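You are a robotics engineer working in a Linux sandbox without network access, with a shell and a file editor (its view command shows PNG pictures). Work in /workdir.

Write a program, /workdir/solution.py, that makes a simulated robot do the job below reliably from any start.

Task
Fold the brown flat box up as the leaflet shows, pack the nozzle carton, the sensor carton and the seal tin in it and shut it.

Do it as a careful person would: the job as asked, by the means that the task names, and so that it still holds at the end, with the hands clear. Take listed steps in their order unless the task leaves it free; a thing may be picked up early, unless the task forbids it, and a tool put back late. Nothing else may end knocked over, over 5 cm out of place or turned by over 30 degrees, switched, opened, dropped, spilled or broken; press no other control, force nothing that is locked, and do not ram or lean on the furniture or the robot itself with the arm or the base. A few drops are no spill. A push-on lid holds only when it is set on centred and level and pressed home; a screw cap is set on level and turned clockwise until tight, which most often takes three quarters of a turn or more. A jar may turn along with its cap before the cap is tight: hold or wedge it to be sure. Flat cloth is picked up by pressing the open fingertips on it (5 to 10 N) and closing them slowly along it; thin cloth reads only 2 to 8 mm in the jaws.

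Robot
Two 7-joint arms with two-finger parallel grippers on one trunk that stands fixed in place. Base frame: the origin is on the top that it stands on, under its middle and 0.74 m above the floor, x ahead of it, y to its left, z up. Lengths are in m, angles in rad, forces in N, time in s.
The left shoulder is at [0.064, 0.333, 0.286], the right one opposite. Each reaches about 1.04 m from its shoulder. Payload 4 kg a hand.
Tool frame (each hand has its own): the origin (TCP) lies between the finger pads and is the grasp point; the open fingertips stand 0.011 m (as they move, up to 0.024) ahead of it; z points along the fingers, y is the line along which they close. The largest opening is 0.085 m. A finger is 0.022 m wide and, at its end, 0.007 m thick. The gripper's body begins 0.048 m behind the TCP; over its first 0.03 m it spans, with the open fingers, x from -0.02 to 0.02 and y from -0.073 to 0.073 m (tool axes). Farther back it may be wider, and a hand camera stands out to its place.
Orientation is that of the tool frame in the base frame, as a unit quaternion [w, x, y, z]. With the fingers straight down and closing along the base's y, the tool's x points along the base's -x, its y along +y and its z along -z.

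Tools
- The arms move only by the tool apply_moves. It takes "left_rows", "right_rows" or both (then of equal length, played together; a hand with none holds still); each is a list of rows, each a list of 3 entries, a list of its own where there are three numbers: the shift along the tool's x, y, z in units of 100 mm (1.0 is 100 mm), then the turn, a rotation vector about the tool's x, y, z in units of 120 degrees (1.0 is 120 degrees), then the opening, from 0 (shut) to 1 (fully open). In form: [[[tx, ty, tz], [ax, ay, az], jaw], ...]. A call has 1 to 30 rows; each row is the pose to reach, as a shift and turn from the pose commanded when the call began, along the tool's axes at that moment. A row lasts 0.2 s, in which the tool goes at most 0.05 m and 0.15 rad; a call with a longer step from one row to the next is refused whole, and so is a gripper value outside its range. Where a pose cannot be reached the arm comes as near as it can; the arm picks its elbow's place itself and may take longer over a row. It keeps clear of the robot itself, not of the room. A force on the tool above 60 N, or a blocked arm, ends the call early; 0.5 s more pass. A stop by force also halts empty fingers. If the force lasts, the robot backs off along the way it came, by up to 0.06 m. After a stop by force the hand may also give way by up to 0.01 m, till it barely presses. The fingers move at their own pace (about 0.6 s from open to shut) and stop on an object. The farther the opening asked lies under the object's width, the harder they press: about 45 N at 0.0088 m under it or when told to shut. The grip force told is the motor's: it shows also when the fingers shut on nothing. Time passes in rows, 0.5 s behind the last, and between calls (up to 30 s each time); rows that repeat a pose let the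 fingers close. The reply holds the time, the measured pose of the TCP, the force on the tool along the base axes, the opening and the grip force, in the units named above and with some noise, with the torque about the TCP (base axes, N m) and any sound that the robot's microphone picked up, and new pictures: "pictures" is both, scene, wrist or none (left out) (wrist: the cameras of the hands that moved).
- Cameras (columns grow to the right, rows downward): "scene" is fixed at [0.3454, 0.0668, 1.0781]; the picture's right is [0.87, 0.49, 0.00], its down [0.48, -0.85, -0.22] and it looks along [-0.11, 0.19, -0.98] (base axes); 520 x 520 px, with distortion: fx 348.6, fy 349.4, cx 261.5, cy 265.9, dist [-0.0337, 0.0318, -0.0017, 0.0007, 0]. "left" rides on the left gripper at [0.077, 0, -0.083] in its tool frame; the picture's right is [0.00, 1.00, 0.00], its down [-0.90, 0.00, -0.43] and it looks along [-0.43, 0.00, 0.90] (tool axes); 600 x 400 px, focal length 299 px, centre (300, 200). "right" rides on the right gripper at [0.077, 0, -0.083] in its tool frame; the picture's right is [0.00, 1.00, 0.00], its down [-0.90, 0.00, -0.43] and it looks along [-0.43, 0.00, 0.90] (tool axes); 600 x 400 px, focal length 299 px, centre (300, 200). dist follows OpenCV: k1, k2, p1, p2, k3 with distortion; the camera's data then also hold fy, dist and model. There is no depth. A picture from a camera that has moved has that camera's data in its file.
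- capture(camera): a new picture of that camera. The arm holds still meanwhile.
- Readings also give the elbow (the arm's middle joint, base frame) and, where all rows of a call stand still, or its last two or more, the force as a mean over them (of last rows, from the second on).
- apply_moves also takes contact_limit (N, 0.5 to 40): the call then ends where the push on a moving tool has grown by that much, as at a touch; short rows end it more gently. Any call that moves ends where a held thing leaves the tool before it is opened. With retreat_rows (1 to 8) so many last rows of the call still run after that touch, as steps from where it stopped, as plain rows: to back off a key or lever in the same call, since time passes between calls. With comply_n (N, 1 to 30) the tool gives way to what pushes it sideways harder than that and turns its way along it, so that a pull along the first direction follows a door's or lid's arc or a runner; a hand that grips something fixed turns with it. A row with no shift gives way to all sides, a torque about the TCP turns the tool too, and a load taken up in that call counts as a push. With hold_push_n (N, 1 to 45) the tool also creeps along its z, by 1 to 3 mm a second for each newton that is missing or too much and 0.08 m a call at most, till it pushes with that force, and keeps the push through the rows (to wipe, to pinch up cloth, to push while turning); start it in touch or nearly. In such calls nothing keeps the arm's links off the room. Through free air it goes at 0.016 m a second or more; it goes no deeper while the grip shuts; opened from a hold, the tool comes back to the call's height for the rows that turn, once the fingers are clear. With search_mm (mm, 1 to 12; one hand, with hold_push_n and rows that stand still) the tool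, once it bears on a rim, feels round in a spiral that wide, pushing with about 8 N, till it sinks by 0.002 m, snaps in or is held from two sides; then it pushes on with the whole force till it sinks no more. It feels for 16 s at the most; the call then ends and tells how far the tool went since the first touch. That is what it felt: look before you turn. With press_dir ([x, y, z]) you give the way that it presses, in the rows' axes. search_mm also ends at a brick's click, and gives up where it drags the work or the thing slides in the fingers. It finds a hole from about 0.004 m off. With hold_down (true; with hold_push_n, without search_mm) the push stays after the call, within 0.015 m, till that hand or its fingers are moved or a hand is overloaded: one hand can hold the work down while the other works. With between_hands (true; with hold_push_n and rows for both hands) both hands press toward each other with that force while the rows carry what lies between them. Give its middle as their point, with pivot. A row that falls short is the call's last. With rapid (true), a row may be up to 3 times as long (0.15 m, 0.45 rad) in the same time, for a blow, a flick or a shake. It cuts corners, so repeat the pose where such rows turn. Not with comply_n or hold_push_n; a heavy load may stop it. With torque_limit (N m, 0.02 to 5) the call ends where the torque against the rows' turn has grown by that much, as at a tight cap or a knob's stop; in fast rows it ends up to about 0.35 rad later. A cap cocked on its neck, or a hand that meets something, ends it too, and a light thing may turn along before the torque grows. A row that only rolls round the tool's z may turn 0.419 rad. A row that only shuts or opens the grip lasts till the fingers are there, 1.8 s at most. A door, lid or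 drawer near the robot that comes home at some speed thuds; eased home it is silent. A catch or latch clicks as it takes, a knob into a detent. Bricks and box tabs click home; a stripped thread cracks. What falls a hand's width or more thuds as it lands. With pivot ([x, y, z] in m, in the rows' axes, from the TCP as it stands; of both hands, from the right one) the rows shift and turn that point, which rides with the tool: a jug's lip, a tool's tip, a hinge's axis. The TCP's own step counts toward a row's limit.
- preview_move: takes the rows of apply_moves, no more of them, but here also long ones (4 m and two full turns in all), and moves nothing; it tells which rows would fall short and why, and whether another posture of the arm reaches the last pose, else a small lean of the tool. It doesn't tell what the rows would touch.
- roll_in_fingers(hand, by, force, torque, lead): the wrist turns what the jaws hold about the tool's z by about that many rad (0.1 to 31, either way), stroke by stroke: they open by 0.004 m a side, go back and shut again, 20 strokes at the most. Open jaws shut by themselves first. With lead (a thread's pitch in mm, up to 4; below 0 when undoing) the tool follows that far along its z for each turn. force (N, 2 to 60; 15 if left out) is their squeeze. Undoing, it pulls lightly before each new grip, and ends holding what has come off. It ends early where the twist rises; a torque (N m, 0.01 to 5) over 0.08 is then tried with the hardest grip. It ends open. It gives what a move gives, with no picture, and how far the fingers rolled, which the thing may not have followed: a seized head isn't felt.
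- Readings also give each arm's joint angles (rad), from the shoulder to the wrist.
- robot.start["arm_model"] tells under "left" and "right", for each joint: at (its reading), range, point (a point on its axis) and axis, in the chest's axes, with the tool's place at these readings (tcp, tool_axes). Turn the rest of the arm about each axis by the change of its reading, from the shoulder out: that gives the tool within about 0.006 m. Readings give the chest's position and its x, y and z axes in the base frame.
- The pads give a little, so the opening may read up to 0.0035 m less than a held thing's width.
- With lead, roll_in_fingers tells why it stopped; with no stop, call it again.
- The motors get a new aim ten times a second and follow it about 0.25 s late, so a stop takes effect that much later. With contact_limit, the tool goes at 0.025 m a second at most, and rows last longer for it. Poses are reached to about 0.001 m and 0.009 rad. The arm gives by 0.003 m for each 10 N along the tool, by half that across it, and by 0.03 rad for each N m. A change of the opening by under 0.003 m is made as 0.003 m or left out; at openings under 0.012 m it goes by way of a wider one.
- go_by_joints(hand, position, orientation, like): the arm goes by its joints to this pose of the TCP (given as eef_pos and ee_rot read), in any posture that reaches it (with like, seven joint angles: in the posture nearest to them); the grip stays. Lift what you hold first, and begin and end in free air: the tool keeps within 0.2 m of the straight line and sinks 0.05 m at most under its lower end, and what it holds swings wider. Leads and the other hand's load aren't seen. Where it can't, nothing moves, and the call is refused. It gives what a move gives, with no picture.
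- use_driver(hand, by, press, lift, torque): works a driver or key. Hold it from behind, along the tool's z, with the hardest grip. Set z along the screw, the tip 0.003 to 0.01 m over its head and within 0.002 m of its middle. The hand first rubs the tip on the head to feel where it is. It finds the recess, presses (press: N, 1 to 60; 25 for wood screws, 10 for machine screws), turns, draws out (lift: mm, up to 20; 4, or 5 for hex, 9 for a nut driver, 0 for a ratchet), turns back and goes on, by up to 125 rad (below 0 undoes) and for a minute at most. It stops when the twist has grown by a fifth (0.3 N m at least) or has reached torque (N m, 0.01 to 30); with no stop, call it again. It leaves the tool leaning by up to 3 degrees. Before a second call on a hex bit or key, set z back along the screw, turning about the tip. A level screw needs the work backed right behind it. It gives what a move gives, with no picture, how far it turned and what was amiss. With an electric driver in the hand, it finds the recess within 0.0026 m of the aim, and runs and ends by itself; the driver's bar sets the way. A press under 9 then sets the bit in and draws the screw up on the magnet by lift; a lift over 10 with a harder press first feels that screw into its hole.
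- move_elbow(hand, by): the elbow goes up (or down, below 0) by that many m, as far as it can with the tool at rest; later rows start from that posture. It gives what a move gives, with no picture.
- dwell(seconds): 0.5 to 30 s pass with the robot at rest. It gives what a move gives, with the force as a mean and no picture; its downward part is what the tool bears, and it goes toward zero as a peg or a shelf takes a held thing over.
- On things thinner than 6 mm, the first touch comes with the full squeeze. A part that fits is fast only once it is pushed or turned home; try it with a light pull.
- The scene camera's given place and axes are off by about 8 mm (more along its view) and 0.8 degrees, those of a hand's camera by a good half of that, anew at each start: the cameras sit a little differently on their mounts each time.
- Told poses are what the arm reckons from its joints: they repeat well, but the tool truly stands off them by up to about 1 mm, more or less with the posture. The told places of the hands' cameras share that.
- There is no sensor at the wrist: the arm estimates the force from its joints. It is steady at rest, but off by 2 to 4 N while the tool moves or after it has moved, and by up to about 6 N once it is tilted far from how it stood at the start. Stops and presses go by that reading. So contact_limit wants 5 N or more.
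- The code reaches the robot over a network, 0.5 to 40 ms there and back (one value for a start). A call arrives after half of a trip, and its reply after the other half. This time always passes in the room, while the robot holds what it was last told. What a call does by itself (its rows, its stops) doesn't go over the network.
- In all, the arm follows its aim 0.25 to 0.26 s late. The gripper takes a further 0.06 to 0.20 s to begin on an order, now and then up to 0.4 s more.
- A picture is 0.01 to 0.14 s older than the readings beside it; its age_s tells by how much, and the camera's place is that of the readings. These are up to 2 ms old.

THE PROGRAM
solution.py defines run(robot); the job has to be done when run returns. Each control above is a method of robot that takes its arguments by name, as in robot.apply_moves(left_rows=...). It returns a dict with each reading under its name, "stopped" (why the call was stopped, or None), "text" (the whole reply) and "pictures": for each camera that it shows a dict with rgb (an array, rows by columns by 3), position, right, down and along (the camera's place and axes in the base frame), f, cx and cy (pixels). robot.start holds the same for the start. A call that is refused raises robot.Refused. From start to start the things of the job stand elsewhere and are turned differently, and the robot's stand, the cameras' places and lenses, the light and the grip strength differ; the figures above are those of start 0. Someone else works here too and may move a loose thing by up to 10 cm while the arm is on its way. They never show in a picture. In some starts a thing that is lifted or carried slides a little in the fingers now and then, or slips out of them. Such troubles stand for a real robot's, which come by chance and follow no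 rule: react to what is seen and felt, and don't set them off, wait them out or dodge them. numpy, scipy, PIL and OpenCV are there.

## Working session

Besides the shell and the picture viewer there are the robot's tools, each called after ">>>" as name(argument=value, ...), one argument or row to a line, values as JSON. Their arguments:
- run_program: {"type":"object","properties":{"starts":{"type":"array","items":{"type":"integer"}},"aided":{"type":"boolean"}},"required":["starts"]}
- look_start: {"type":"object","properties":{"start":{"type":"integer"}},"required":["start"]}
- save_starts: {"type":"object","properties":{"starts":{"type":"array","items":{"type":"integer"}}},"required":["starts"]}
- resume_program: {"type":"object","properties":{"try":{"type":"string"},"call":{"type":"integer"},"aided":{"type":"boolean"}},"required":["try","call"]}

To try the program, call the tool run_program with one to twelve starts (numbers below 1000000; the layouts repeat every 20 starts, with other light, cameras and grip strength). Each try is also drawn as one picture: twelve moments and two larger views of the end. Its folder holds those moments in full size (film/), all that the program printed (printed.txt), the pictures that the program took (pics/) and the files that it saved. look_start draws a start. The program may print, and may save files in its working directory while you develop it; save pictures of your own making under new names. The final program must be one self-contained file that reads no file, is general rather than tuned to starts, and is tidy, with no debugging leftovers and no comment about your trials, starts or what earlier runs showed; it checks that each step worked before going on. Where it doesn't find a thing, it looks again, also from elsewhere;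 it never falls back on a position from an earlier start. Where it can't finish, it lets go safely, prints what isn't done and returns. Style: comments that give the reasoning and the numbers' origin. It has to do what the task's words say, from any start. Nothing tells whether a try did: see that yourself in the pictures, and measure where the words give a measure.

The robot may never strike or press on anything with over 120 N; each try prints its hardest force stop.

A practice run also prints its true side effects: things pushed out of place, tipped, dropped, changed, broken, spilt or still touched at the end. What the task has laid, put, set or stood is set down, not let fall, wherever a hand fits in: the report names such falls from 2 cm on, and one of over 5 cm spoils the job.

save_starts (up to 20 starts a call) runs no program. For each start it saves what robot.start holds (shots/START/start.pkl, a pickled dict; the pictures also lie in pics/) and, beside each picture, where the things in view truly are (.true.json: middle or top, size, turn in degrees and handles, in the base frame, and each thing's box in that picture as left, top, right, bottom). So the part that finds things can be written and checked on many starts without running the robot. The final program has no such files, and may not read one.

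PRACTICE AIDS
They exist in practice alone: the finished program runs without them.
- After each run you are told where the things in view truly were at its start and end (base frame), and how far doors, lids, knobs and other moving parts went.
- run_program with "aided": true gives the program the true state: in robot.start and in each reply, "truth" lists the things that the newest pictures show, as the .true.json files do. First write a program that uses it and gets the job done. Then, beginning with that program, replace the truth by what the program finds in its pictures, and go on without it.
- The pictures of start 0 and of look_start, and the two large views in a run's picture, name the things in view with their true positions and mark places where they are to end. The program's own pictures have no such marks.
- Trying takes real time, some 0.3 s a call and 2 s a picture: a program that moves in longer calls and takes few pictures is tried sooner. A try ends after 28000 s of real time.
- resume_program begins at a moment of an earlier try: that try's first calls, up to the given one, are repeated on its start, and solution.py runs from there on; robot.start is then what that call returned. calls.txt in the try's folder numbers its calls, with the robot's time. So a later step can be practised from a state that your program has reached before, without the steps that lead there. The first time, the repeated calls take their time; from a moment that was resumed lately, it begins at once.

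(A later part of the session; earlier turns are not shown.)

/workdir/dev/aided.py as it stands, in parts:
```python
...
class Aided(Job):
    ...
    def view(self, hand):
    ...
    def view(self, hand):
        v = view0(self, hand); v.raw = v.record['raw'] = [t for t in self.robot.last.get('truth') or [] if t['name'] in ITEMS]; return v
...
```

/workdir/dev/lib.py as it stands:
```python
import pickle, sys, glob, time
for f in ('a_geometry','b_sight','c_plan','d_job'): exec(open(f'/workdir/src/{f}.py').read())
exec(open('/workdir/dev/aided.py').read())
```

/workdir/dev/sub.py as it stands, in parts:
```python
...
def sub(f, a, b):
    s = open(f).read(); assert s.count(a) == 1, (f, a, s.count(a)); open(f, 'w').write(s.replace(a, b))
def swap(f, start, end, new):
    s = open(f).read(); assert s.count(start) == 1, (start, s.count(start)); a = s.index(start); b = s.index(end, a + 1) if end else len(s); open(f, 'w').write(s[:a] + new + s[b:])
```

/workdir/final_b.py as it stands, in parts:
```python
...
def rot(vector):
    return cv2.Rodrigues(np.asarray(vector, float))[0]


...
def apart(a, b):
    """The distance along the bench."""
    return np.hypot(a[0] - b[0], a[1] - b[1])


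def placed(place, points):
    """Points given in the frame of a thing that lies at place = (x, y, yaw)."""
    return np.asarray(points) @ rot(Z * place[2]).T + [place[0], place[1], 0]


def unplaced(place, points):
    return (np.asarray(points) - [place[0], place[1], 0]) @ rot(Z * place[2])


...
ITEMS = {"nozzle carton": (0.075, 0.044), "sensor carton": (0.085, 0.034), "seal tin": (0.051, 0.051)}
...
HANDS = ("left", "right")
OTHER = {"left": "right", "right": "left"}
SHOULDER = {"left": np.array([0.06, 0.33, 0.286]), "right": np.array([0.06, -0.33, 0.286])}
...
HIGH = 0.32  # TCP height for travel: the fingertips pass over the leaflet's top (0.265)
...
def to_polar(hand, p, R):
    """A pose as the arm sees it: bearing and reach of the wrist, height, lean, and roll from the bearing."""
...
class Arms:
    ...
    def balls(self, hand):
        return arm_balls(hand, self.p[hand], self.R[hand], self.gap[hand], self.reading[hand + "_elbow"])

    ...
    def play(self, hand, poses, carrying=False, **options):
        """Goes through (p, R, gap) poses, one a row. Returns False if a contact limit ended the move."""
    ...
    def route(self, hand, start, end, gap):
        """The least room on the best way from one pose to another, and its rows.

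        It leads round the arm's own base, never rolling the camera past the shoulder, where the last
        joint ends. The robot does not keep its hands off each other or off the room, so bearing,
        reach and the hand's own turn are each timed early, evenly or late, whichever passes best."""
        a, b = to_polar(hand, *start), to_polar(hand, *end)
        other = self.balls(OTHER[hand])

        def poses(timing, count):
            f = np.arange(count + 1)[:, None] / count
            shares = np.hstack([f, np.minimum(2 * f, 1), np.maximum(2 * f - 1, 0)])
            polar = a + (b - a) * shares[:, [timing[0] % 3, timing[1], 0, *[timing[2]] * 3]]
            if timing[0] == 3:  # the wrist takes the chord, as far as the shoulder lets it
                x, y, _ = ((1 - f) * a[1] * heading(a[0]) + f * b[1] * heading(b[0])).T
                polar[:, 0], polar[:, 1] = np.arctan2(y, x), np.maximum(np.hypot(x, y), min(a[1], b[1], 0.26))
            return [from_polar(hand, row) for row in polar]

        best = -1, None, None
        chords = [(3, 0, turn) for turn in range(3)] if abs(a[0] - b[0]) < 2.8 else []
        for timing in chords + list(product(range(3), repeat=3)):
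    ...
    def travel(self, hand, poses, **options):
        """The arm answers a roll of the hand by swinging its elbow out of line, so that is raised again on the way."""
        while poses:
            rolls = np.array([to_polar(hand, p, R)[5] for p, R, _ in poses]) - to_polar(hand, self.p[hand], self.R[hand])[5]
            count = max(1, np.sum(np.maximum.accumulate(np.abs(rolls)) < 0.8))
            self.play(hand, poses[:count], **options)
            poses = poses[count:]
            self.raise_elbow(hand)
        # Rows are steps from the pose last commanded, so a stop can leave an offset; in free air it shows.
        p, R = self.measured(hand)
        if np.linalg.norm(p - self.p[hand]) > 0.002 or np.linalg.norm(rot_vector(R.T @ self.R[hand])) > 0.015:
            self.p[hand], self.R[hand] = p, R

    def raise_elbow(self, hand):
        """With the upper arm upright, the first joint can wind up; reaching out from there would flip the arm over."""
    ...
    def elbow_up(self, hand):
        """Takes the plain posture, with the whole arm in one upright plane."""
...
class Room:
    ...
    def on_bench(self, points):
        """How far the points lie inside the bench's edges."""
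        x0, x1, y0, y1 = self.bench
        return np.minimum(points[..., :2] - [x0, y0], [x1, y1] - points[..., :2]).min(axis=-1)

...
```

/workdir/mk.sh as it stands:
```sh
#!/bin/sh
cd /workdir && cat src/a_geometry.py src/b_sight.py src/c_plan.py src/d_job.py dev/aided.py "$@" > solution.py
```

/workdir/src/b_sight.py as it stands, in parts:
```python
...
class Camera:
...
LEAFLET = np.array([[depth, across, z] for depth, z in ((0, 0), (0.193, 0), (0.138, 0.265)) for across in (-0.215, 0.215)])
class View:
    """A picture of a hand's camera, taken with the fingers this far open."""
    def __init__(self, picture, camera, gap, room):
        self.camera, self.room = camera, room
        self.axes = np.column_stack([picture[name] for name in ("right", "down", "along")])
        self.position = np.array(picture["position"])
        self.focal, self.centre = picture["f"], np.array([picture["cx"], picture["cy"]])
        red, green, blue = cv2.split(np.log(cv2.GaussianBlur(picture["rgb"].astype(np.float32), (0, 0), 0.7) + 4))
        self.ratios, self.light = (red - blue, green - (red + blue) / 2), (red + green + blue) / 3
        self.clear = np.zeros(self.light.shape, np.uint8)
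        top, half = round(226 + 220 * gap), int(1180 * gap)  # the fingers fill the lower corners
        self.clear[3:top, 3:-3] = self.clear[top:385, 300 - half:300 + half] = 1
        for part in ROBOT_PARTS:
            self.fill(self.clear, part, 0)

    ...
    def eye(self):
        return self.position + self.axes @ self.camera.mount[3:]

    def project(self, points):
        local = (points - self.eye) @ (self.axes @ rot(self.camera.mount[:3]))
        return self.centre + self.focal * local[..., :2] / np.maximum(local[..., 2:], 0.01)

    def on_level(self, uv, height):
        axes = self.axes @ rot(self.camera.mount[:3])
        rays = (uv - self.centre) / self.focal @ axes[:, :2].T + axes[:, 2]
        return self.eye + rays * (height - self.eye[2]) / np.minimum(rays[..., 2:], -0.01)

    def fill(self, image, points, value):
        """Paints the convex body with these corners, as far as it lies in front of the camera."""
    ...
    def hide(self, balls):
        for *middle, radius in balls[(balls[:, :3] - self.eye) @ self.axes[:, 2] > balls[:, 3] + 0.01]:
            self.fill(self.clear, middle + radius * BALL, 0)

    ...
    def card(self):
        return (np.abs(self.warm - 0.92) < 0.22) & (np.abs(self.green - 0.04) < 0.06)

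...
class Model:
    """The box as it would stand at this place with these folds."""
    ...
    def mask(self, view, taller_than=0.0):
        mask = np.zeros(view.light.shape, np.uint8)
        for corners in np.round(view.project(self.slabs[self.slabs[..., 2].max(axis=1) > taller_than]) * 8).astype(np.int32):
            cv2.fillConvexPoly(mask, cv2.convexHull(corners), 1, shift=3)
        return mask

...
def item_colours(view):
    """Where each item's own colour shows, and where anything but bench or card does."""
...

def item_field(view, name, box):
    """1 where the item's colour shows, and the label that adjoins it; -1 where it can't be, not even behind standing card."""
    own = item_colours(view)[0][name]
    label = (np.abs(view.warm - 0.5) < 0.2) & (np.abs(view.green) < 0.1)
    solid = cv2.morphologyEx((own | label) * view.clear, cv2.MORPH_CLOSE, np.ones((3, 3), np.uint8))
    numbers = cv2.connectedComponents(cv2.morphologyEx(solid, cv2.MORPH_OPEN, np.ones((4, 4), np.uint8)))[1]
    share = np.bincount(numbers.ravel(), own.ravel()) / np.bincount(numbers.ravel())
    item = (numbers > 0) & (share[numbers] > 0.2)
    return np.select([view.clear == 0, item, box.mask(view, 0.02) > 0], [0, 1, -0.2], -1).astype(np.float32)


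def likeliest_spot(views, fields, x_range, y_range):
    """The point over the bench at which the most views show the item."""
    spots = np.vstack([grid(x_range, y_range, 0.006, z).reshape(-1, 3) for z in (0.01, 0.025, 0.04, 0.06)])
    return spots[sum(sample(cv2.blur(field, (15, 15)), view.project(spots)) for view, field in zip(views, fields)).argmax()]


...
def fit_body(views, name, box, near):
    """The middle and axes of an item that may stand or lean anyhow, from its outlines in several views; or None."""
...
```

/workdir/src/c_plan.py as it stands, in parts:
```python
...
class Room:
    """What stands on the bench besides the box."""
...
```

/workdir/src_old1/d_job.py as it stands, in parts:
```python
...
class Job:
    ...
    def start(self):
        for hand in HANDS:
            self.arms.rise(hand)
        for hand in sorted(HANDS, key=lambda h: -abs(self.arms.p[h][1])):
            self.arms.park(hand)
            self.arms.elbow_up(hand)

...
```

```bash
cd /workdir; python - <<'E'
s=open('src/b_sight.py').read()
i=s.find('def item_field'); print(s[i-1500:])
E
head -c 900 runs/083_start96/printed.txt; python - <<'E'
exec(open('/workdir/dev/lib.py').read())
T=pickle.load(open('runs/083_start96/trace.pkl','rb'))
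for t in T[:12]:
    h='left' if 'left_rows' in t['kw'] or t['kw'].get('hand')=='left' else 'right'
    w,x,y,z=t[h+'_ee_rot']; Rm=Rotation.from_quat([x,y,z,w]).as_matrix()
    print(t['n'],t['k'],h,np.round(t[h+'_eef_pos'],3),np.round(t[h+'_joint angles'],2),to_polar(h,np.array(t[h+'_eef_pos']),Rm).round(2), np.round(t['right_joint angles'],2) if t['n']==1 else '', len(t['kw'].get(h+'_rows',[])))
s=pickle.load(open('shots/0/start.pkl','rb')); print([j['range'] for j in s['arm_model']['right']['joints']] if 'joints' in s['arm_model']['right'] else s['arm_model']['right'].keys())
E
```

```text
apart(seed, near) > 0.15:
            continue
        patch = grid((-0.09, 0.0905), (-0.09, 0.0905), 0.001) + seed
        image = sample(field, view.project(patch))
        best = -1, None
        for yaw in rad(range(0, 1 if name == "seal tin" else 180, 3)):
            corners = view.on_level(view.project(placed((*seed[:2], yaw), item_corners(name))), seed[2]) - seed
            body = np.zeros((121, 121), np.uint8)
            cv2.fillConvexPoly(body, cv2.convexHull(np.round(corners[:, 1::-1] * 8000 + 480).astype(np.int32)), 1, shift=3)
            rim = cv2.dilate(body, np.ones((11, 11), np.uint8)) - body
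            score = cv2.matchTemplate(image, (0.6 * body / body.sum() - 0.4 * rim / rim.sum()).astype(np.float32), cv2.TM_CCORR)
            if score.max() > best[0]:
                i, j = np.unravel_index(score.argmax(), score.shape)
                best = float(score.max()), np.array([*patch[i + 60, j + 60, :2], yaw])
        top = view.project(placed(best[1], grid((-0.025, 0.025), (-0.016, 0.016), 0.002, ITEM_HEIGHT)))
        warm = sample(view.warm, top)
        labelled = (np.abs(warm - 0.5) < 0.15).mean() > 0.15 and np.ptp(np.percentile(sample(view.light, top), [5, 90])) > 0.15
        # A patch of glare can pass for the nozzle carton's outline, but has neither its label nor its deep blue underside.
        if sample(others, top).mean() < 0.05 and (name != "nozzle carton" or labelled or np.median(warm) < -0.3):
            found.append(best)
    return found


def item_field(view, name, box):
    """1 where the item's colour shows, and the label that adjoins it; -1 where it can't be, not even behind standing card."""
    own = item_colours(view)[0][name]
    label = (np.abs(view.warm - 0.5) < 0.2) & (np.abs(view.green) < 0.1)
    solid = cv2.morphologyEx((own | label) * view.clear, cv2.MORPH_CLOSE, np.ones((3, 3), np.uint8))
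    numbers = cv2.connectedComponents(cv2.morphologyEx(solid, cv2.MORPH_OPEN, np.ones((4, 4), np.uint8)))[1]
    share = np.bincount(numbers.ravel(), own.ravel()) / np.bincount(numbers.ravel())
    item = (numbers > 0) & (share[numbers] > 0.2)
    return np.select([view.clear == 0, item, box.mask(view, 0.02) > 0], [0, 1, -0.2], -1).astype(np.float32)


def likeliest_spot(views, fields, x_range, y_range):
    """The point over the bench at which the most views show the item."""
    spots = np.vstack([grid(x_range, y_range, 0.006, z).reshape(-1, 3) for z in (0.01, 0.025, 0.04, 0.06)])
    return spots[sum(sample(cv2.blur(field, (15, 15)), view.project(spots)) for view, field in zip(views, fields)).argmax()]


def body_corners(name, middle, axes):
    return middle + (item_corners(name) - Z * ITEM_HEIGHT / 2) @ axes.T


def fit_body(views, name, box, near):
    """The middle and axes of an item that may stand or lean anyhow, from its outlines in several views; or None."""
    fields = [item_field(view, name, box) for view in views]

    def cover(values):
        """The sum of the fields within its outlines, and their area. It can't reach into the bench."""
        corners = body_corners(name, values[:3], rot(values[3:]))
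        total, area = -3e7 * min(corners[:, 2].min(), 0) ** 2, 1
        for view, field in zip(views, fields):
            mask = np.zeros(field.shape, np.uint8)
            view.fill(mask, corners, 1)
            total += cv2.mean(field, mask)[0] * cv2.countNonZero(mask)
            area += cv2.countNonZero(mask & view.clear)
        return total, area

    def best(guesses, count=1):
        return sorted(guesses, key=lambda values: -cover(values)[0])[:count]

    def refined(values, free=range(6)):
        steps = np.diag([0.008] * 3 + [0.3] * 3)[list(free)]
        simplex = np.vstack([np.zeros(len(steps)), np.eye(len(steps))])
        fit = minimize(lambda v: -cover(values + v @ steps)[0], simplex[0], method="Nelder-Mead",
                       options={"initial_simplex": simplex, "xatol": 0.05, "fatol": 10})
        return values + fit.x @ steps

    middle = likeliest_spot(views, fields, near[0] + np.array([-0.15, 0.15]), near[1] + np.array([-0.15, 0.15]))
    lying = [np.array([*middle[:2], (CARD + ITEM_HEIGHT) / 2, 0, 0, yaw]) for yaw in rad(range(0, 180, 15))]
    lying = refined(best(lying)[0], (0, 1, 5))
    turned = [np.array([*middle - Z * min(body_corners(name, middle, turn.as_matrix())[:, 2].min(), 0), *turn.as_rotvec()])
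              for turn in Rotation.random(150, random_state=0)]
    turned = refined(best(map(refined, best(turned, 5) + [lying]))[0])
    # Three more freedoms always fit a little better.
    pose = lying if cover(lying)[0] > 0.92 * cover(turned)[0] else turned
    total, area = cover(pose)
    return (pose[:3], rot(pose[3:])) if total > 0.45 * area else None

   !! #4 right hand : row 3 (row 3: joint 6, 7 at its end (1 is at the shoulder); short by 0.007 m and 0.105 rad)
Looking again: the right hand did not reach its pose.
   !! #5 right hand : row 1 (row 1: joint 6, 7 at its end (1 is at the shoulder); short by 0.008 m and 0.122 rad)
Looking again: the right hand did not reach its pose.
   !! #6 right hand : row 1 (row 1: joint 6, 7 at its end (1 is at the shoulder); short by 0.008 m and 0.122 rad)
Looking again: the right hand did not reach its pose.
   !! #7 right hand : row 1 (row 1: joint 6, 7 at its end (1 is at the shoulder); short by 0.008 m and 0.122 rad)
Looking again: the right hand did not reach its pose.
   !! #8 right hand : row 1 (row 1: joint 6, 7 at its end (1 is at the shoulder); short by 0.008 m and 0.122 rad)
Looking again: the right hand did not reach its pose.
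   !! #9 right hand : row 1 (row 1: joint 6, 7 at its end (11 apply_moves right [ 0.473 -0.335  0.321] [-0.81  0.56 -1.35  1.5   0.56  1.51  2.62] [-0.01  0.41  0.32 -0.   -0.   -3.13] [-0.81  0.56 -1.35  1.5   0.56  1.51  2.62] 2
2 apply_moves right [ 0.446 -0.367  0.32 ] [-0.96  0.8  -1.76  1.57  0.79  1.7   3.06] [-0.1   0.39  0.32 -0.   -0.   -2.38]  5
3 move_elbow right [ 0.446 -0.367  0.32 ] [-0.96  0.8  -1.76  1.57  0.79  1.7   3.06] [-0.09  0.39  0.32 -0.   -0.   -2.39]  0
4 apply_moves right [ 0.434 -0.381  0.319] [-0.85  1.1  -2.14  1.62  1.02  2.05  3.05] [-0.13  0.37  0.32 -0.   -0.01 -2.06]  5
5 apply_moves right [ 0.432 -0.381  0.32 ] [-0.85  1.1  -2.14  1.62  1.02  2.05  3.06] [-0.13  0.37  0.32 -0.   -0.01 -2.05]  5
6 apply_moves right [ 0.431 -0.381  0.319] [-0.85  1.1  -2.14  1.62  1.02  2.05  3.06] [-0.13  0.37  0.32 -0.   -0.01 -2.05]  5
7 apply_moves right [ 0.431 -0.38   0.318] [-0.85  1.11 -2.14  1.63  1.02  2.05  3.06] [-0.13  0.37  0.32 -0.   -0.01 -2.04]  5
8 apply_moves right [ 0.43  -0.38   0.318] [-0.85  1.11 -2.14  1.63  1.02  2.05  3.07] [-0.13  0.37  0.32 -0.   -0.01 -2.03]  5
9 apply_moves right [ 0.429 -0.38   0.317] [-0.85  1.11 -2.14  1.63  1.01  2.05  3.06] [-0.13  0.37  0.32 -0.   -0.01 -2.03]  5
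10 apply_moves right [ 0.429 -0.379  0.32 ] [-0.86  1.1  -2.15  1.64  1.02  2.04  3.06] [-0.13  0.37  0.32 -0.   -0.02 -2.04]  2
11 apply_moves right [ 0.429 -0.379  0.32 ] [-0.86  1.1  -2.15  1.64  1.02  2.04  3.06] [-0.13  0.37  0.32 -0.   -0.02 -2.04]  5
12 apply_moves right [ 0.428 -0.379  0.32 ] [-0.86  1.1  -2.15  1.64  1.01  2.04  3.07] [-0.13  0.37  0.32 -0.   -0.02 -2.03]  5
dict_keys(['at', 'range', 'point', 'axis', 'slides', 'tcp', 'tool_axes'])
```

```bash
cd /workdir && cat > dev/s83.py <<'E'
exec(open('/workdir/dev/lib.py').read())
def load(run):
    R = pickle.load(open('runs/%s/records.pkl' % run,'rb'))
    return R
def mk(r):
    room = Room(); room.leaflet, room.bench, room.items = r['leaflet'], r['bench'], dict(r['items'])
    cam = Camera(); cam.mount, cam.blue = r['mount'], r['blue']
    pic = dict(r['pic']); pic['rgb'] = cv2.imdecode(pic['rgb'], 1)
    v = View(pic, cam, r['gap'], room); v.hide(r['balls']); v.fill(v.clear, placed(room.leaflet, LEAFLET), 0); v.rgb = pic['rgb']; v.rec = r
    return v
if __name__ == '__main__':
    rows = []
    for run, true in (('083_start89', [0.312, -0.605, 0.01]), ('083_start86', [-0.005, -0.241, 0.01])):
        R = [r for r in load(run) if r['tag'].startswith('search')][:16]
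        vs = [mk(r) for r in R]; name = 'sensor carton'; box = Model(R[0]['place'], R[0]['angles'])
        print(run, 'bench', np.round(R[0]['bench'], 3), 'last', R[0]['items'][name].round(3), 'blue', [r['blue'].round(2) for r in (R[0], R[-1])])
        fields = [item_field(v, name, box) for v in vs]
        print(' sweep spot', likeliest_spot(vs[4:12], fields[4:12], R[0]['bench'][:2], R[0]['bench'][2:]), 'near spot', likeliest_spot(vs[:4], fields[:4], true[0] + np.array([-.2, .2]), true[1] + np.array([-.2, .2])))
        top, bottom = [], []
        for v, f in list(zip(vs, fields))[:4] + list(zip(vs, fields))[12:]:
            u = v.project(np.array(true)).round().astype(int)
            crop = lambda im: cv2.resize(cv2.copyMakeBorder(im, 400, 400, 400, 400, cv2.BORDER_CONSTANT)[np.clip(u[1], -300, 700) + 360:np.clip(u[1], -300, 700) + 440, np.clip(u[0], -300, 900) + 360:np.clip(u[0], -300, 900) + 440], (160, 160), interpolation=cv2.INTER_NEAREST)
            top.append(crop(v.rgb[..., ::-1].copy())); bottom.append(crop(cv2.cvtColor(((f + 1) * 127).astype(np.uint8), cv2.COLOR_GRAY2BGR)))
        rows += [np.hstack(top), np.hstack(bottom)]
    cv2.imwrite('/tmp/s83.png', np.vstack(rows))
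E
python dev/s83.py; grep -n "def item_colours" -A22 src/b_sight.py; grep -n "def sightings" -A14 src/b_sight.py; grep -n "def plan_view" -A32 src/c_plan.py
```

```text
083_start89 bench [-0.052  0.632 -0.658  0.566] last [ 0.31  -0.508  0.89 ] blue [array([-0.58,  0.01], dtype=float32), array([-0.58,  0.01], dtype=float32)]
 sweep spot [-0.052  0.002  0.01 ] near spot [ 0.292 -0.631  0.01 ]
083_start86 bench [-0.052  0.632 -0.558  0.666] last [-0.003 -0.242  0.471] blue [array([-0.5,  0. ], dtype=float32), array([-0.44,  0.02], dtype=float32)]
 sweep spot [-0.052  0.     0.01 ] near spot [ 0.023 -0.369  0.01 ]
366:def item_colours(view):
367-    """Where each item's own colour shows, and where anything but bench or card does."""
368-    warm, green, bench = view.warm, view.green, view.bench
369-    weight = cv2.blur(bench.astype(np.float32), (81, 81))
370-    bright = (weight > 0.05) & (view.light - cv2.blur(view.light * bench, (81, 81)) / np.maximum(weight, 0.05) > 0.22)
371-    # Glare can wash the nozzle carton's deep blue out; it is then far brighter than the bench.
372-    own = {"seal tin": green > 0.25, "sensor carton": (green < -0.1) & (warm > 0.5),
373-           "nozzle carton": (np.abs(green) < 0.2) & ((warm < -0.22) | (bright & (warm < 0.3)))}
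374-    print_ = cv2.morphologyEx(own["sensor carton"].astype(np.uint8), cv2.MORPH_CLOSE, np.ones((7, 7), np.uint8)) > 0
375-    return own, print_ | (~view.card & (~bench | bright))
376-
377-
378-def sightings(view, name, room, near=None):
379-    """The places at which this view may show the item, each with a score up to 1 for how well its outline fits."""
380-    own, foreign = item_colours(view)
381-    others = np.any([own[other] for other in ITEMS if other not in (name, "nozzle carton")], axis=0)
382-    field = np.where(foreign & ~others, 1, -1).astype(np.float32) * view.clear
383-    seeds = cv2.morphologyEx(own[name] * view.clear, cv2.MORPH_CLOSE, np.ones((5, 5), np.uint8))
384-    _, _, stats, middles = cv2.connectedComponentsWithStats(cv2.morphologyEx(seeds, cv2.MORPH_OPEN, np.ones((3, 3), np.uint8)))
385-    found = []
386-    for area, middle in zip(stats[1:, 4], middles[1:]):
387-        seed = view.on_level(middle, ITEM_HEIGHT / 2)
388-        if not 1e-4 < area * (np.linalg.norm(seed - view.eye) / view.focal) ** 2 < 8e-3 or room.on_bench(seed) < 0:
378:def sightings(view, name, room, near=None):
379-    """The places at which this view may show the item, each with a score up to 1 for how well its outline fits."""
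380-    own, foreign = item_colours(view)
381-    others = np.any([own[other] for other in ITEMS if other not in (name, "nozzle carton")], axis=0)
382-    field = np.where(foreign & ~others, 1, -1).astype(np.float32) * view.clear
383-    seeds = cv2.morphologyEx(own[name] * view.clear, cv2.MORPH_CLOSE, np.ones((5, 5), np.uint8))
384-    _, _, stats, middles = cv2.connectedComponentsWithStats(cv2.morphologyEx(seeds, cv2.MORPH_OPEN, np.ones((3, 3), np.uint8)))
385-    found = []
386-    for area, middle in zip(stats[1:, 4], middles[1:]):
387-        seed = view.on_level(middle, ITEM_HEIGHT / 2)
388-        if not 1e-4 < area * (np.linalg.norm(seed - view.eye) / view.focal) ** 2 < 8e-3 or room.on_bench(seed) < 0:
389-            continue
390-        if near is not None and apart(seed, near) > 0.15:
391-            continue
392-        patch = grid((-0.09, 0.0905), (-0.09, 0.0905), 0.001) + seed
785:def plan_view(hand, points, room, rolls=(0, 40, -40, 80, -80), apart_from=()):
786-    """A score and a pose at travel height from which the hand's camera shows the most of these points, the most squarely."""
787-    middle = (points.min(axis=0) + points.max(axis=0)) / 2
788-    points = points[::len(points) // 60 + 1]
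789-    out = middle - SHOULDER[hand]
790-    bearing = np.clip(np.arctan2(out[1], out[0]), -0.6, 0.6)
791-    p = (grid((-0.16, 0.17), (-0.16, 0.17), 0.04, HIGH) + middle * [1, 1, 0]).reshape(-1, 3)
792-    best = -np.inf, None, None
793-    for roll, lean in product(rolls, (0, 15, -12)):
794-        R = downward(heading(bearing + rad(roll)), lean)
795-        eye, wrist = p + R @ LENS, p - WRIST * R[:, 2]
796-        rays = points - eye[:, None]
797-        right, down, along = np.moveaxis(rays @ R @ LENS_AXES.T, -1, 0)
798-        shown = (np.abs(right) < 0.95 * along) & (down > -0.63 * along) & (down < 0.13 * along)
799-        shown &= room.robot_distance(points - rays * np.linspace(0.1, 0.8, 5)[:, None, None, None]).min(axis=0) > 0
800-        score = shown.mean(axis=1) - 0.6 * np.linalg.norm((eye - middle)[:, :2], axis=1) - 0.0004 * abs(roll)
801-        for view in apart_from:
802-            score += 1.5 * np.minimum(np.linalg.norm(eye - view.eye, axis=1), 0.15)
803-        balls = tool_balls(OPEN)
804-        clear = (room.hand_distance(p[:, None] + balls[:, :3] @ R.T) - balls[:, 3]).min(axis=1)
805-        reach = reach_margin(hand, wrist, R[:, 0])
806-        off_other = np.linalg.norm((wrist - SHOULDER[OTHER[hand]])[:, :2], axis=1) > 0.22
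807-        score[(clear < 0.015) | (reach < -0.01) | ~off_other | (np.linalg.norm(wrist - SHOULDER[hand], axis=1) > 0.7)] = -np.inf
808-        if score.max() > best[0]:
809-            best = score.max(), p[score.argmax()], R
810-    return best
```

View /tmp/s83.png

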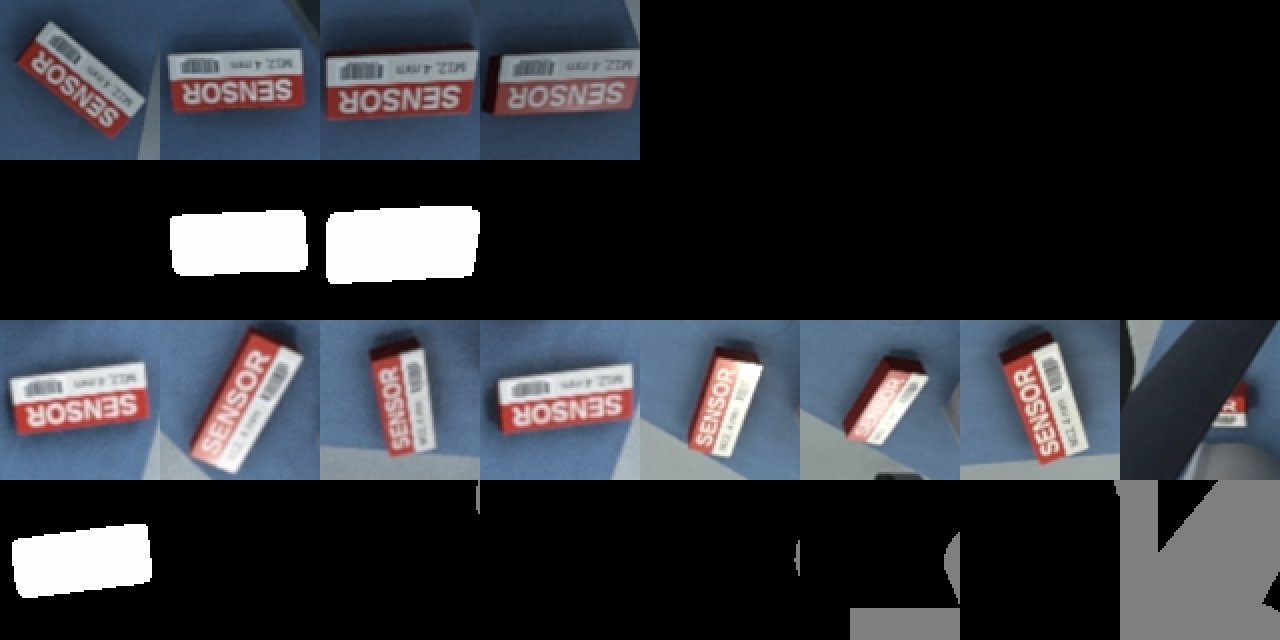

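```bash
cd /workdir && cp -r src /tmp/src_b && grep -n "def on_level" -A24 src/b_sight.py | head -40; python - <<'E'
exec(open('/workdir/dev/sub.py').read())
swap(B, 'def item_field(view, name, box):', 'def likeliest_spot', '''def item_field(view, name, box):
    """1 where the item's colour shows, and the label that adjoins it; -1 where it can't be, not even behind standing card."""
    own = item_colours(view)[0][name]
    grey = (np.abs(view.warm - 0.5) < 0.2) & (np.abs(view.green) < 0.1)
    # The floor is as grey as a label, so grey tells nothing beyond the bench's edge. No label is wider than 0.03.
    pixels = np.dstack(np.indices(own.shape)[::-1])
    doubtful = grey & (view.room.on_bench(view.on_level(pixels, 0)) < 0.008)
    label = grey & ~doubtful & (cv2.distanceTransform(np.uint8(~own), cv2.DIST_L2, 3) < 0.03 * view.focal / view.eye[2])
    solid = cv2.morphologyEx((own | label) * view.clear, cv2.MORPH_CLOSE, np.ones((3, 3), np.uint8))
    numbers = cv2.connectedComponents(cv2.morphologyEx(solid, cv2.MORPH_OPEN, np.ones((4, 4), np.uint8)))[1]
    share = np.bincount(numbers.ravel(), own.ravel()) / np.bincount(numbers.ravel())
    item = (numbers > 0) & (share[numbers] > 0.2)
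    return np.select([view.clear == 0, item, doubtful | (box.mask(view, 0.02) > 0)], [0, 1, -0.2], -1).astype(np.float32)


''')
sub(A, '''        a, b = to_polar(hand, *start), to_polar(hand, *end)
        other = self.balls(OTHER[hand])
''', '''        a, b = to_polar(hand, *start), to_polar(hand, *end)
        # With the camera toward the shoulder, only the last joint tells which way round the hand has come.
        wound = -np.sign(SHOULDER[hand][1]) * self.reading[hand + "_joint angles"][6]
        if abs(a[5] - wound) > 4:
            a[5] += 2 * np.pi * np.sign(wound)
        other = self.balls(OTHER[hand])
''')
E
grep -n "def likeliest_spot" src/b_sight.py; grep -c "def item_field" src/b_sight.py; cat dev/sub.py
cat > dev/s84.py <<'E'
__name__ = 'x'
exec(open('/workdir/dev/s83.py').read())
from multiprocessing import Pool
new_field = item_field
s = open('/tmp/src_b/b_sight.py').read(); exec(s[s.find('def item_field'):s.find('def likeliest_spot')]); old_field = item_field
def one(run):
    global item_field
    cv2.setNumThreads(1); out = []; R = load(run)
    if 'raw' not in R[0]: return out
    later = [r for r in R if r['place'] is not None and r['tag']]
    if not later: return out
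    later = later[0]; mounts = {r['hand']: r for r in R[8:14]}
    sweep = [mk({**r, 'leaflet': later['leaflet'], 'bench': later['bench'], 'blue': mounts[r['hand']]['blue']}) for r in R[:8]]; box = Model(R[8]['place'], R[8]['angles'])
    for name in ITEMS:
        true = [t['centre'] for r in R[:14] for t in r['raw'] if t['name'] == name]
        if not true: continue
        e = [apart(likeliest_spot(sweep, [f(v, name, box) for v in sweep], later['bench'][:2], later['bench'][2:]), np.array(true[0])) for f in (old_field, new_field)]
        out.append(('sweep', run, name, *e))
    S = [r for r in R if r['tag'].startswith('search') and abs(r['pic']['position'][2]) < 0.47][:12]
    for k in range(0, len(S) - 3, 4):
        vs = [mk(r) for r in S[k:k + 4]]; name = S[k]['tag'][7:]; true = [t for r in S[k:k + 4] for t in r['raw'] if t['name'] == name]
        if not true: continue
        e = []
        for item_field in (old_field, new_field):
            b = fit_body(vs, name, Model(S[k]['place'], S[k]['angles']), np.array(true[0]['centre']) + [0.03, 0.03, 0])
            e.append(9 if b is None else np.linalg.norm(b[0] - true[0]['centre']) + (abs(np.degrees(np.arccos(abs(b[1][2, 2]))) - min(true[0].get('tilt', 0), 180 - true[0].get('tilt', 0))) > 15) * 1)
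        out.append(('body', run, name, *e))
    return out
runs = sorted(f.split('/')[1] for p in ('07', '08') for f in glob.glob('runs/%s*/records.pkl' % p))
with Pool(8) as P: res = sum(P.map(one, runs, 1), [])
for kind, lim in (('sweep', 0.04), ('body', 0.006)):
    r = [x for x in res if x[0] == kind]; print(kind, len(r), 'bad old', sum(x[3] > lim for x in r), 'new', sum(x[4] > lim for x in r))
    for x in r:
        if max(x[3:]) > lim: print('  ', x[1], x[2], '%.3f %.3f' % x[3:])
E
nproc; time timeout 500 python dev/s84.py
```

```text
60:    def on_level(self, uv, height):
61-        axes = self.axes @ rot(self.camera.mount[:3])
62-        rays = (uv - self.centre) / self.focal @ axes[:, :2].T + axes[:, 2]
63-        return self.eye + rays * (height - self.eye[2]) / np.minimum(rays[..., 2:], -0.01)
64-
65-    def fill(self, image, points, value):
66-        """Paints the convex body with these corners, as far as it lies in front of the camera."""
67-        depth = (points - self.eye) @ self.axes[:, 2] - 0.02
68-        front, behind = points[depth > 0], points[depth <= 0]
69-        share = depth[depth > 0, None] / np.subtract.outer(depth[depth > 0], depth[depth <= 0])
70-        corners = np.vstack([front, *(front[:, None] + share[..., None] * (behind - front[:, None]))])
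71-        if len(corners):
72-            cv2.fillConvexPoly(image, cv2.convexHull(np.round(self.project(corners) * 8).astype(np.int32)), value, shift=3)
73-
74-    def hide(self, balls):
75-        for *middle, radius in balls[(balls[:, :3] - self.eye) @ self.axes[:, 2] > balls[:, 3] + 0.01]:
76-            self.fill(self.clear, middle + radius * BALL, 0)
77-
78-    def shows(self, uv):
79-        return sample(self.clear, uv) > 0
80-
81-    @cached_property
82-    def warm(self):
83-        return self.ratios[0] - np.float32(self.camera.blue[0])
84-
428:def likeliest_spot(views, fields, x_range, y_range):
1
A, B, C, D = ('/workdir/src/%s.py' % n for n in ('a_geometry', 'b_sight', 'c_plan', 'd_job'))
def sub(f, a, b):
    s = open(f).read(); assert s.count(a) == 1, (f, a, s.count(a)); open(f, 'w').write(s.replace(a, b))
def swap(f, start, end, new):
    s = open(f).read(); assert s.count(start) == 1, (start, s.count(start)); a = s.index(start); b = s.index(end, a + 1) if end else len(s); open(f, 'w').write(s[:a] + new + s[b:])
2Traceback (most recent call last):
  File "/workdir/dev/s84.py", line 30, in <module>
    with Pool(8) as P: res = sum(P.map(one, runs, 1), [])
                                 ~~~~~^^^^^^^^^^^^^^
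    return self._map_async(func, iterable, mapstar, chunksize).get()
           ~~~~~~~~~~~~~~~~~~~~~~~~~~~~~~~~~~~~~~~~~~~~~~~~~~~~~~~^^
    raise self._value
    put(task)
    ~~~^^^^^^
    self._send_bytes(_ForkingPickler.dumps(obj))
                     ~~~~~~~~~~~~~~~~~~~~~^^^^^
    cls(buf, protocol).dump(obj)
    ~~~~~~~~~~~~~~~~~~~~~~~^^^^^
_pickle.PicklingError: Can't pickle <function one at 0x7f2680098ea0>: import of module 'x' failed

real	0m0.456s
user	0m0.561s
sys	0m0.069s
```

```bash
cd /workdir && sed -i "s/^from multiprocessing import Pool/from multiprocessing import Pool; __name__ = '__main__'/; s/Pool(8)/Pool(2)/; s/for p in ('07', '08')/for p in ('077', '078', '079', '08')/" dev/s84.py && ls -d runs/07[789]* runs/08* | wc -l; time OMP_NUM_THREADS=1 OPENBLAS_NUM_THREADS=1 timeout 550 python dev/s84.py
```

```text
51multiprocessing.pool.RemoteTraceback: 
"""
Traceback (most recent call last):
  File "/workdir/dev/s84.py", line 13, in one
    sweep = [mk({**r, 'leaflet': later['leaflet'], 'bench': later['bench'], 'blue': mounts[r['hand']]['blue']}) for r in R[:8]]; box = Model(R[8]['place'], R[8]['angles'])
                                                                                    ~~~~~~^^^^^^^^^^^
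KeyError: 'right'
"""

The above exception was the direct cause of the following exception:

Traceback (most recent call last):
  File "/workdir/dev/s84.py", line 30, in <module>
    with Pool(2) as P: res = sum(P.map(one, runs, 1), [])
                                 ~~~~~^^^^^^^^^^^^^^
KeyError: 'right'

real	0m47.688s
user	1m27.216s
sys	0m6.127s
```

```bash
cd /workdir && sed -i "s/    if 'raw' not in R\[0\]: return out/    if len(R) < 15 or 'raw' not in R[0] or R[0]['place'] is not None or R[8]['place'] is None or len({r['hand'] for r in R[8:14]}) < 2: return out/" dev/s84.py && (OMP_NUM_THREADS=1 OPENBLAS_NUM_THREADS=1 timeout 550 python dev/s84.py > /tmp/s84.txt 2>&1 &) ; python dev/holdstop.py 083 | grep "^side\|STOP" | sort -k16,16 | awk '{print $1,$2,$3,$4,"z",$6,"y",$8,"F",$10,"creep",$14,"wrist",$16,"rad",$18,$19}'; python - <<'E'
exec(open('/workdir/dev/lib.py').read())
for run,a,b in (('083_start84',75,86),('083_start84',112,132), ('083_start84',345,356)):
  T=pickle.load(open('runs/%s/trace.pkl'%run,'rb'))
  for t in T:
    if a<=t['n']<=b and 'right_eef_pos' in t:
        for h in HANDS:
            if h+'_rows' in t['kw'] or t['kw'].get('hand')==h:
                w,x,y,z=t[h+'_ee_rot']; Rm=Rotation.from_quat([x,y,z,w]).as_matrix(); pl=t['place']; Q=rot(-Z*pl[2]); o=OTHER[h]
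                if a>300: print(t['n'],t['k'][:4],h[0],to_polar(h,np.array(t[h+'_eef_pos']),Rm).round(2),np.round(t[h+'_joint angles'],2))
                elif t[h+'_eef_pos'][2]<0.3: print(t['n'],t['tag'],h[0],'box',(unplaced(pl,np.array(t[h+'_eef_pos']))*1000).round(),'z',(Q@Rm[:,2]).round(2),'x',(Q@Rm[:,0]).round(2),np.round(t[h+'_contact_force']), len(t['kw'].get(h+'_rows',[])), 'other', np.round(t[o+'_contact_force']), np.round(t[o+'_joint angles'],1))
E
```

```text
side- 083_start91 #160 l z -0.00 y 1.00 F 27 creep 5 wrist 0.25 rad -1.0 
side+ 083_start86 #121 r z -0.01 y 0.01 F 25 creep 6 wrist 0.30 rad -0.9 
side+ 083_start10 #172 l z 0.20 y 0.00 F 27 creep 8 wrist 0.32 rad -0.9 
side+ 083_start84 #174 l z 0.20 y 0.00 F 29 creep 7 wrist 0.32 rad -0.9 
side- 083_start83 #75 l z 0.21 y 0.00 F 29 creep 3 wrist 0.32 rad 0.6 
side+ 083_start89 #148 r z 0.41 y 0.00 F 27 creep 6 wrist 0.34 rad -0.7 
side- 083_start95 #108 l z 0.41 y 0.00 F 27 creep 7 wrist 0.35 rad -0.7 
side+ 083_start98 #179 r z 0.41 y 0.00 F 30 creep 6 wrist 0.37 rad -0.7 
side- 083_start94 #75 r z 0.00 y 0.00 F 27 creep 4 wrist 0.37 rad 0.1 
side+ 083_start94 #128 r z 0.20 y 0.00 F 27 creep 4 wrist 0.43 rad -0.2 
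side- 083_start84 #84 r z 0.21 y 0.00 F 26 creep 1 wrist 0.43 rad 0.1 STOP
side+ 083_start83 #126 r z 0.20 y 0.00 F 28 creep 6 wrist 0.44 rad -0.4 
side+ 083_start91 #107 r z 0.20 y 0.01 F 27 creep 7 wrist 0.44 rad 0.1 
side- 083_start10 #120 r z 0.21 y 0.00 F 24 creep 6 wrist 0.44 rad 0.1 
side- 083_start10 #84 r z 0.21 y 0.00 F 25 creep 1 wrist 0.44 rad 0.1 STOP
side- 083_start84 #120 r z 0.20 y 0.00 F 26 creep 7 wrist 0.44 rad 0.1 
side+ 083_start95 #75 r z 0.21 y 0.01 F 25 creep 4 wrist 0.45 rad 0.4 
side- 083_start89 #210 l z 0.00 y 0.00 F 26 creep 3 wrist 0.45 rad 0.7 
side- 083_start87 #71 l z 0.21 y 0.01 F 26 creep 8 wrist 0.46 rad 0.0 
side- 083_start86 #73 r z 0.20 y 0.00 F 25 creep 8 wrist 0.47 rad 0.1 
side- 083_start92 #71 l z 0.20 y 0.00 F 24 creep 6 wrist 0.47 rad 0.1 
side- 083_start98 #210 l z 0.21 y 0.00 F 25 creep 4 wrist 0.47 rad 0.4 
side+ 083_start92 #135 r z 0.00 y 0.00 F 24 creep 4 wrist 0.53 rad 0.4 
side+ 083_start87 #180 r z 0.00 y 0.00 F 21 creep 4 wrist 0.60 rad 0.5 
80 side- r box [ 28. -11.  23.] z [-0.21  0.   -0.98] x [ 0.98  0.   -0.21] [ 0. -4. 16.] 14 other [1. 0. 0.] [ 0.1 -0.   0.5  1.8  0.   1.3 -1.4]
81 side- r box [ 28. -11.  23.] z [-0.21  0.01 -0.98] x [ 0.98  0.   -0.21] [ 0. -6. 26.] 2 other [1. 0. 0.] [ 0.1  0.   0.5  1.8  0.   1.3 -1.4]
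84 side- l box [-155.   -0.   31.] z [-0. -0. -1.] x [-1. -0.  0.] [1. 0. 1.] 10 other [ 0. -6. 26.] [ 1.4  0.8 -0.3  1.9  0.7  0.6  0.9]
85 side- l box [-146.    1.   24.] z [-0.02  0.   -1.  ] x [-1.   -0.01  0.02] [-0.  0.  1.] 8 other [ 0.  1. -0.] [ 1.4  0.7 -0.3  1.9  0.7  0.6  1. ]
86 side- r box [ 27. -11.  23.] z [-0.21  0.01 -0.98] x [ 0.98  0.   -0.21] [ 0.  1. -1.] 1 other [-1.  0.  1.] [ 0.8  0.6  0.   2.3  0.   0.3 -0.9]
116 side- r box [ 27. -34.  23.] z [-0.2   0.   -0.98] x [ 0.98 -0.   -0.2 ] [ 1. -2. 18.] 14 other [-1. -0.  0.] [-0.  -0.   0.4  1.8  0.   1.3 -1.4]
117 side- r box [ 27. -34.  22.] z [-0.2   0.01 -0.98] x [ 0.98 -0.   -0.2 ] [ 1. -4. 26.] 2 other [-1. -1.  0.] [-0.  -0.   0.4  1.8  0.   1.3 -1.4]
120 side- l box [-155.  -29.   33.] z [ 0.  0. -1.] x [-1.   -0.01 -0.  ] [0. 1. 0.] 10 other [ 1. -4. 26.] [ 1.5  0.8 -0.2  1.9  0.6  0.6  1. ]
121 side- l box [-145.  -28.   24.] z [-0.02  0.01 -1.  ] x [-1.   -0.01  0.02] [15.  3.  5.] 8 other [-1. -4. 25.] [ 1.5  0.8 -0.2  1.9  0.6  0.6  1. ]
122 side- l box [-143.  -28.   24.] z [-0.02  0.01 -1.  ] x [-1.   -0.01  0.02] [16.  4.  5.] 2 other [-3. -2. 25.] [ 1.5  0.8 -0.2  1.9  0.6  0.6  1. ]
123 side- l box [-141.  -27.   24.] z [-0.02  0.01 -1.  ] x [-1.   -0.01  0.02] [15.  4.  5.] 1 other [-5. -3. 24.] [ 1.5  0.8 -0.2  1.9  0.6  0.6  1. ]
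124 side- l box [-139.  -27.   24.] z [-0.02  0.01 -1.  ] x [-1.   -0.01  0.02] [18.  4.  6.] 2 other [-7. -4. 23.] [ 1.5  0.8 -0.2  1.9  0.6  0.6  1. ]
125 side- l box [-134.  -27.   43.] z [-0.02  0.01 -1.  ] x [-1.   -0.01  0.02] [16.  1.  1.] 6 other [-8. -3. 22.] [ 1.5  0.8 -0.2  1.9  0.6  0.6  1. ]
127 side- l box [-146.  -29.   27.] z [ 0. -0. -1.] x [-1.   -0.01 -0.  ] [2. 1. 2.] 30 other [-8. -3. 22.] [ 1.5  0.8 -0.2  1.9  0.6  0.6  1. ]
128 side- l box [-61. -28.  47.] z [-0.  0. -1.] x [-1.   -0.01  0.  ] [ 9.  5. 21.] 19 other [-7. -3. 22.] [ 1.5  0.8 -0.2  1.9  0.6  0.6  1. ]
129 side- l box [-56. -28.  38.] z [ 0.    0.01 -1.  ] x [-1.   -0.01 -0.  ] [ 7.  2. 20.] 4 other [-7. -2. 22.] [ 1.5  0.8 -0.2  1.9  0.6  0.6  1. ]
131 side- l box [-148.  -30.   94.] z [ 0.01 -0.   -1.  ] x [-1.   -0.01 -0.01] [-1.  2.  0.] 30 other [-7. -2. 22.] [ 1.5  0.8 -0.2  1.9  0.6  0.6  1. ]
345 move l [-1.15  0.55  0.11  0.01 -0.96  0.01] [ 1.3   0.98  0.27  1.48 -2.71  0.3   2.54]
346 appl l [-1.15  0.55  0.11  0.01 -0.96  0.01] [ 1.3   0.98  0.27  1.48 -2.71  0.3   2.54]
347 appl l [-1.15  0.55  0.03  0.01 -0.96  0.  ] [ 1.37  1.16  0.4   1.45 -2.76  0.44  2.46]
348 appl l [-1.15  0.55  0.03  0.01 -0.96  0.  ] [ 1.37  1.16  0.4   1.46 -2.76  0.44  2.46]
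349 appl l [-1.15  0.55  0.32  0.   -0.96  0.  ] [ 0.96  0.7  -0.34  1.29 -2.37 -0.27  2.52]
350 appl l [-1.15  0.47  0.32 -0.01 -0.27 -0.76] [ 0.54  1.11 -1.95  1.33 -1.76 -1.83  3.06]
351 move l [-1.15  0.47  0.32 -0.   -0.26 -0.75] [ 0.55  1.11 -1.94  1.33 -1.76 -1.84  3.06]
352 appl l [-1.15  0.46  0.32 -0.   -0.18 -0.83] [ 0.6   1.19 -2.12  1.35 -1.71 -2.05  3.06]
353 appl l [-1.32  0.4   0.32  0.08 -0.15 -0.05] [ 0.49  0.87 -1.8   1.56 -2.12 -1.72  2.33]
354 move l [-1.32  0.4   0.32  0.08 -0.15 -0.05] [ 0.84  0.27 -0.63  1.57 -2.87 -1.22  3.  ]
355 appl l [-1.54  0.35  0.32  0.16 -0.12  0.73] [ 0.92  0.15 -0.71  1.71 -2.86 -1.22  2.24]
356 move l [-1.53  0.35  0.32  0.15 -0.12  0.72] [ 0.92  0.16 -0.71  1.71 -2.86 -1.22  2.25]
```

```bash
cd /workdir && python - <<'E'
exec(open('/workdir/dev/sub.py').read())
sub(A, '''        if abs(a[5] - wound) > 4:
''', '''        if abs(a[5] - wound) > 1.5 * np.pi:
''')
sub(A, '''            self.play(hand, poses[:count], **options)
            poses = poses[count:]
''', '''            try:
                self.play(hand, poses[:count], **options)
            except OutOfReach:
                # A steep lean can leave the wrist flipped over; a roll then soon brings its joints to their ends.
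                if "at its end" in self.reading["text"] and self.p[hand][2] > HIGH - 0.01 and not options.get("carrying"):
                    self.elbow_up(hand)
                raise
            poses = poses[count:]
''')
E
for i in $(seq 50); do if pgrep -f dev/s84.py >/dev/null; then sleep 5; fi; done; cat /tmp/s84.txt
```

```text
sweep 105 bad old 3 new 2
   077_start43 nozzle carton 0.214 0.013
   077_start50 nozzle carton 0.707 0.707
   083_start94 nozzle carton 0.510 0.621
body 21 bad old 6 new 1
   083_start86 sensor carton 9.000 0.002
   083_start86 sensor carton 9.000 0.004
   083_start86 sensor carton 9.000 0.002
   083_start89 sensor carton 9.000 0.002
   083_start89 sensor carton 9.000 9.000
   083_start89 sensor carton 9.000 0.002
```

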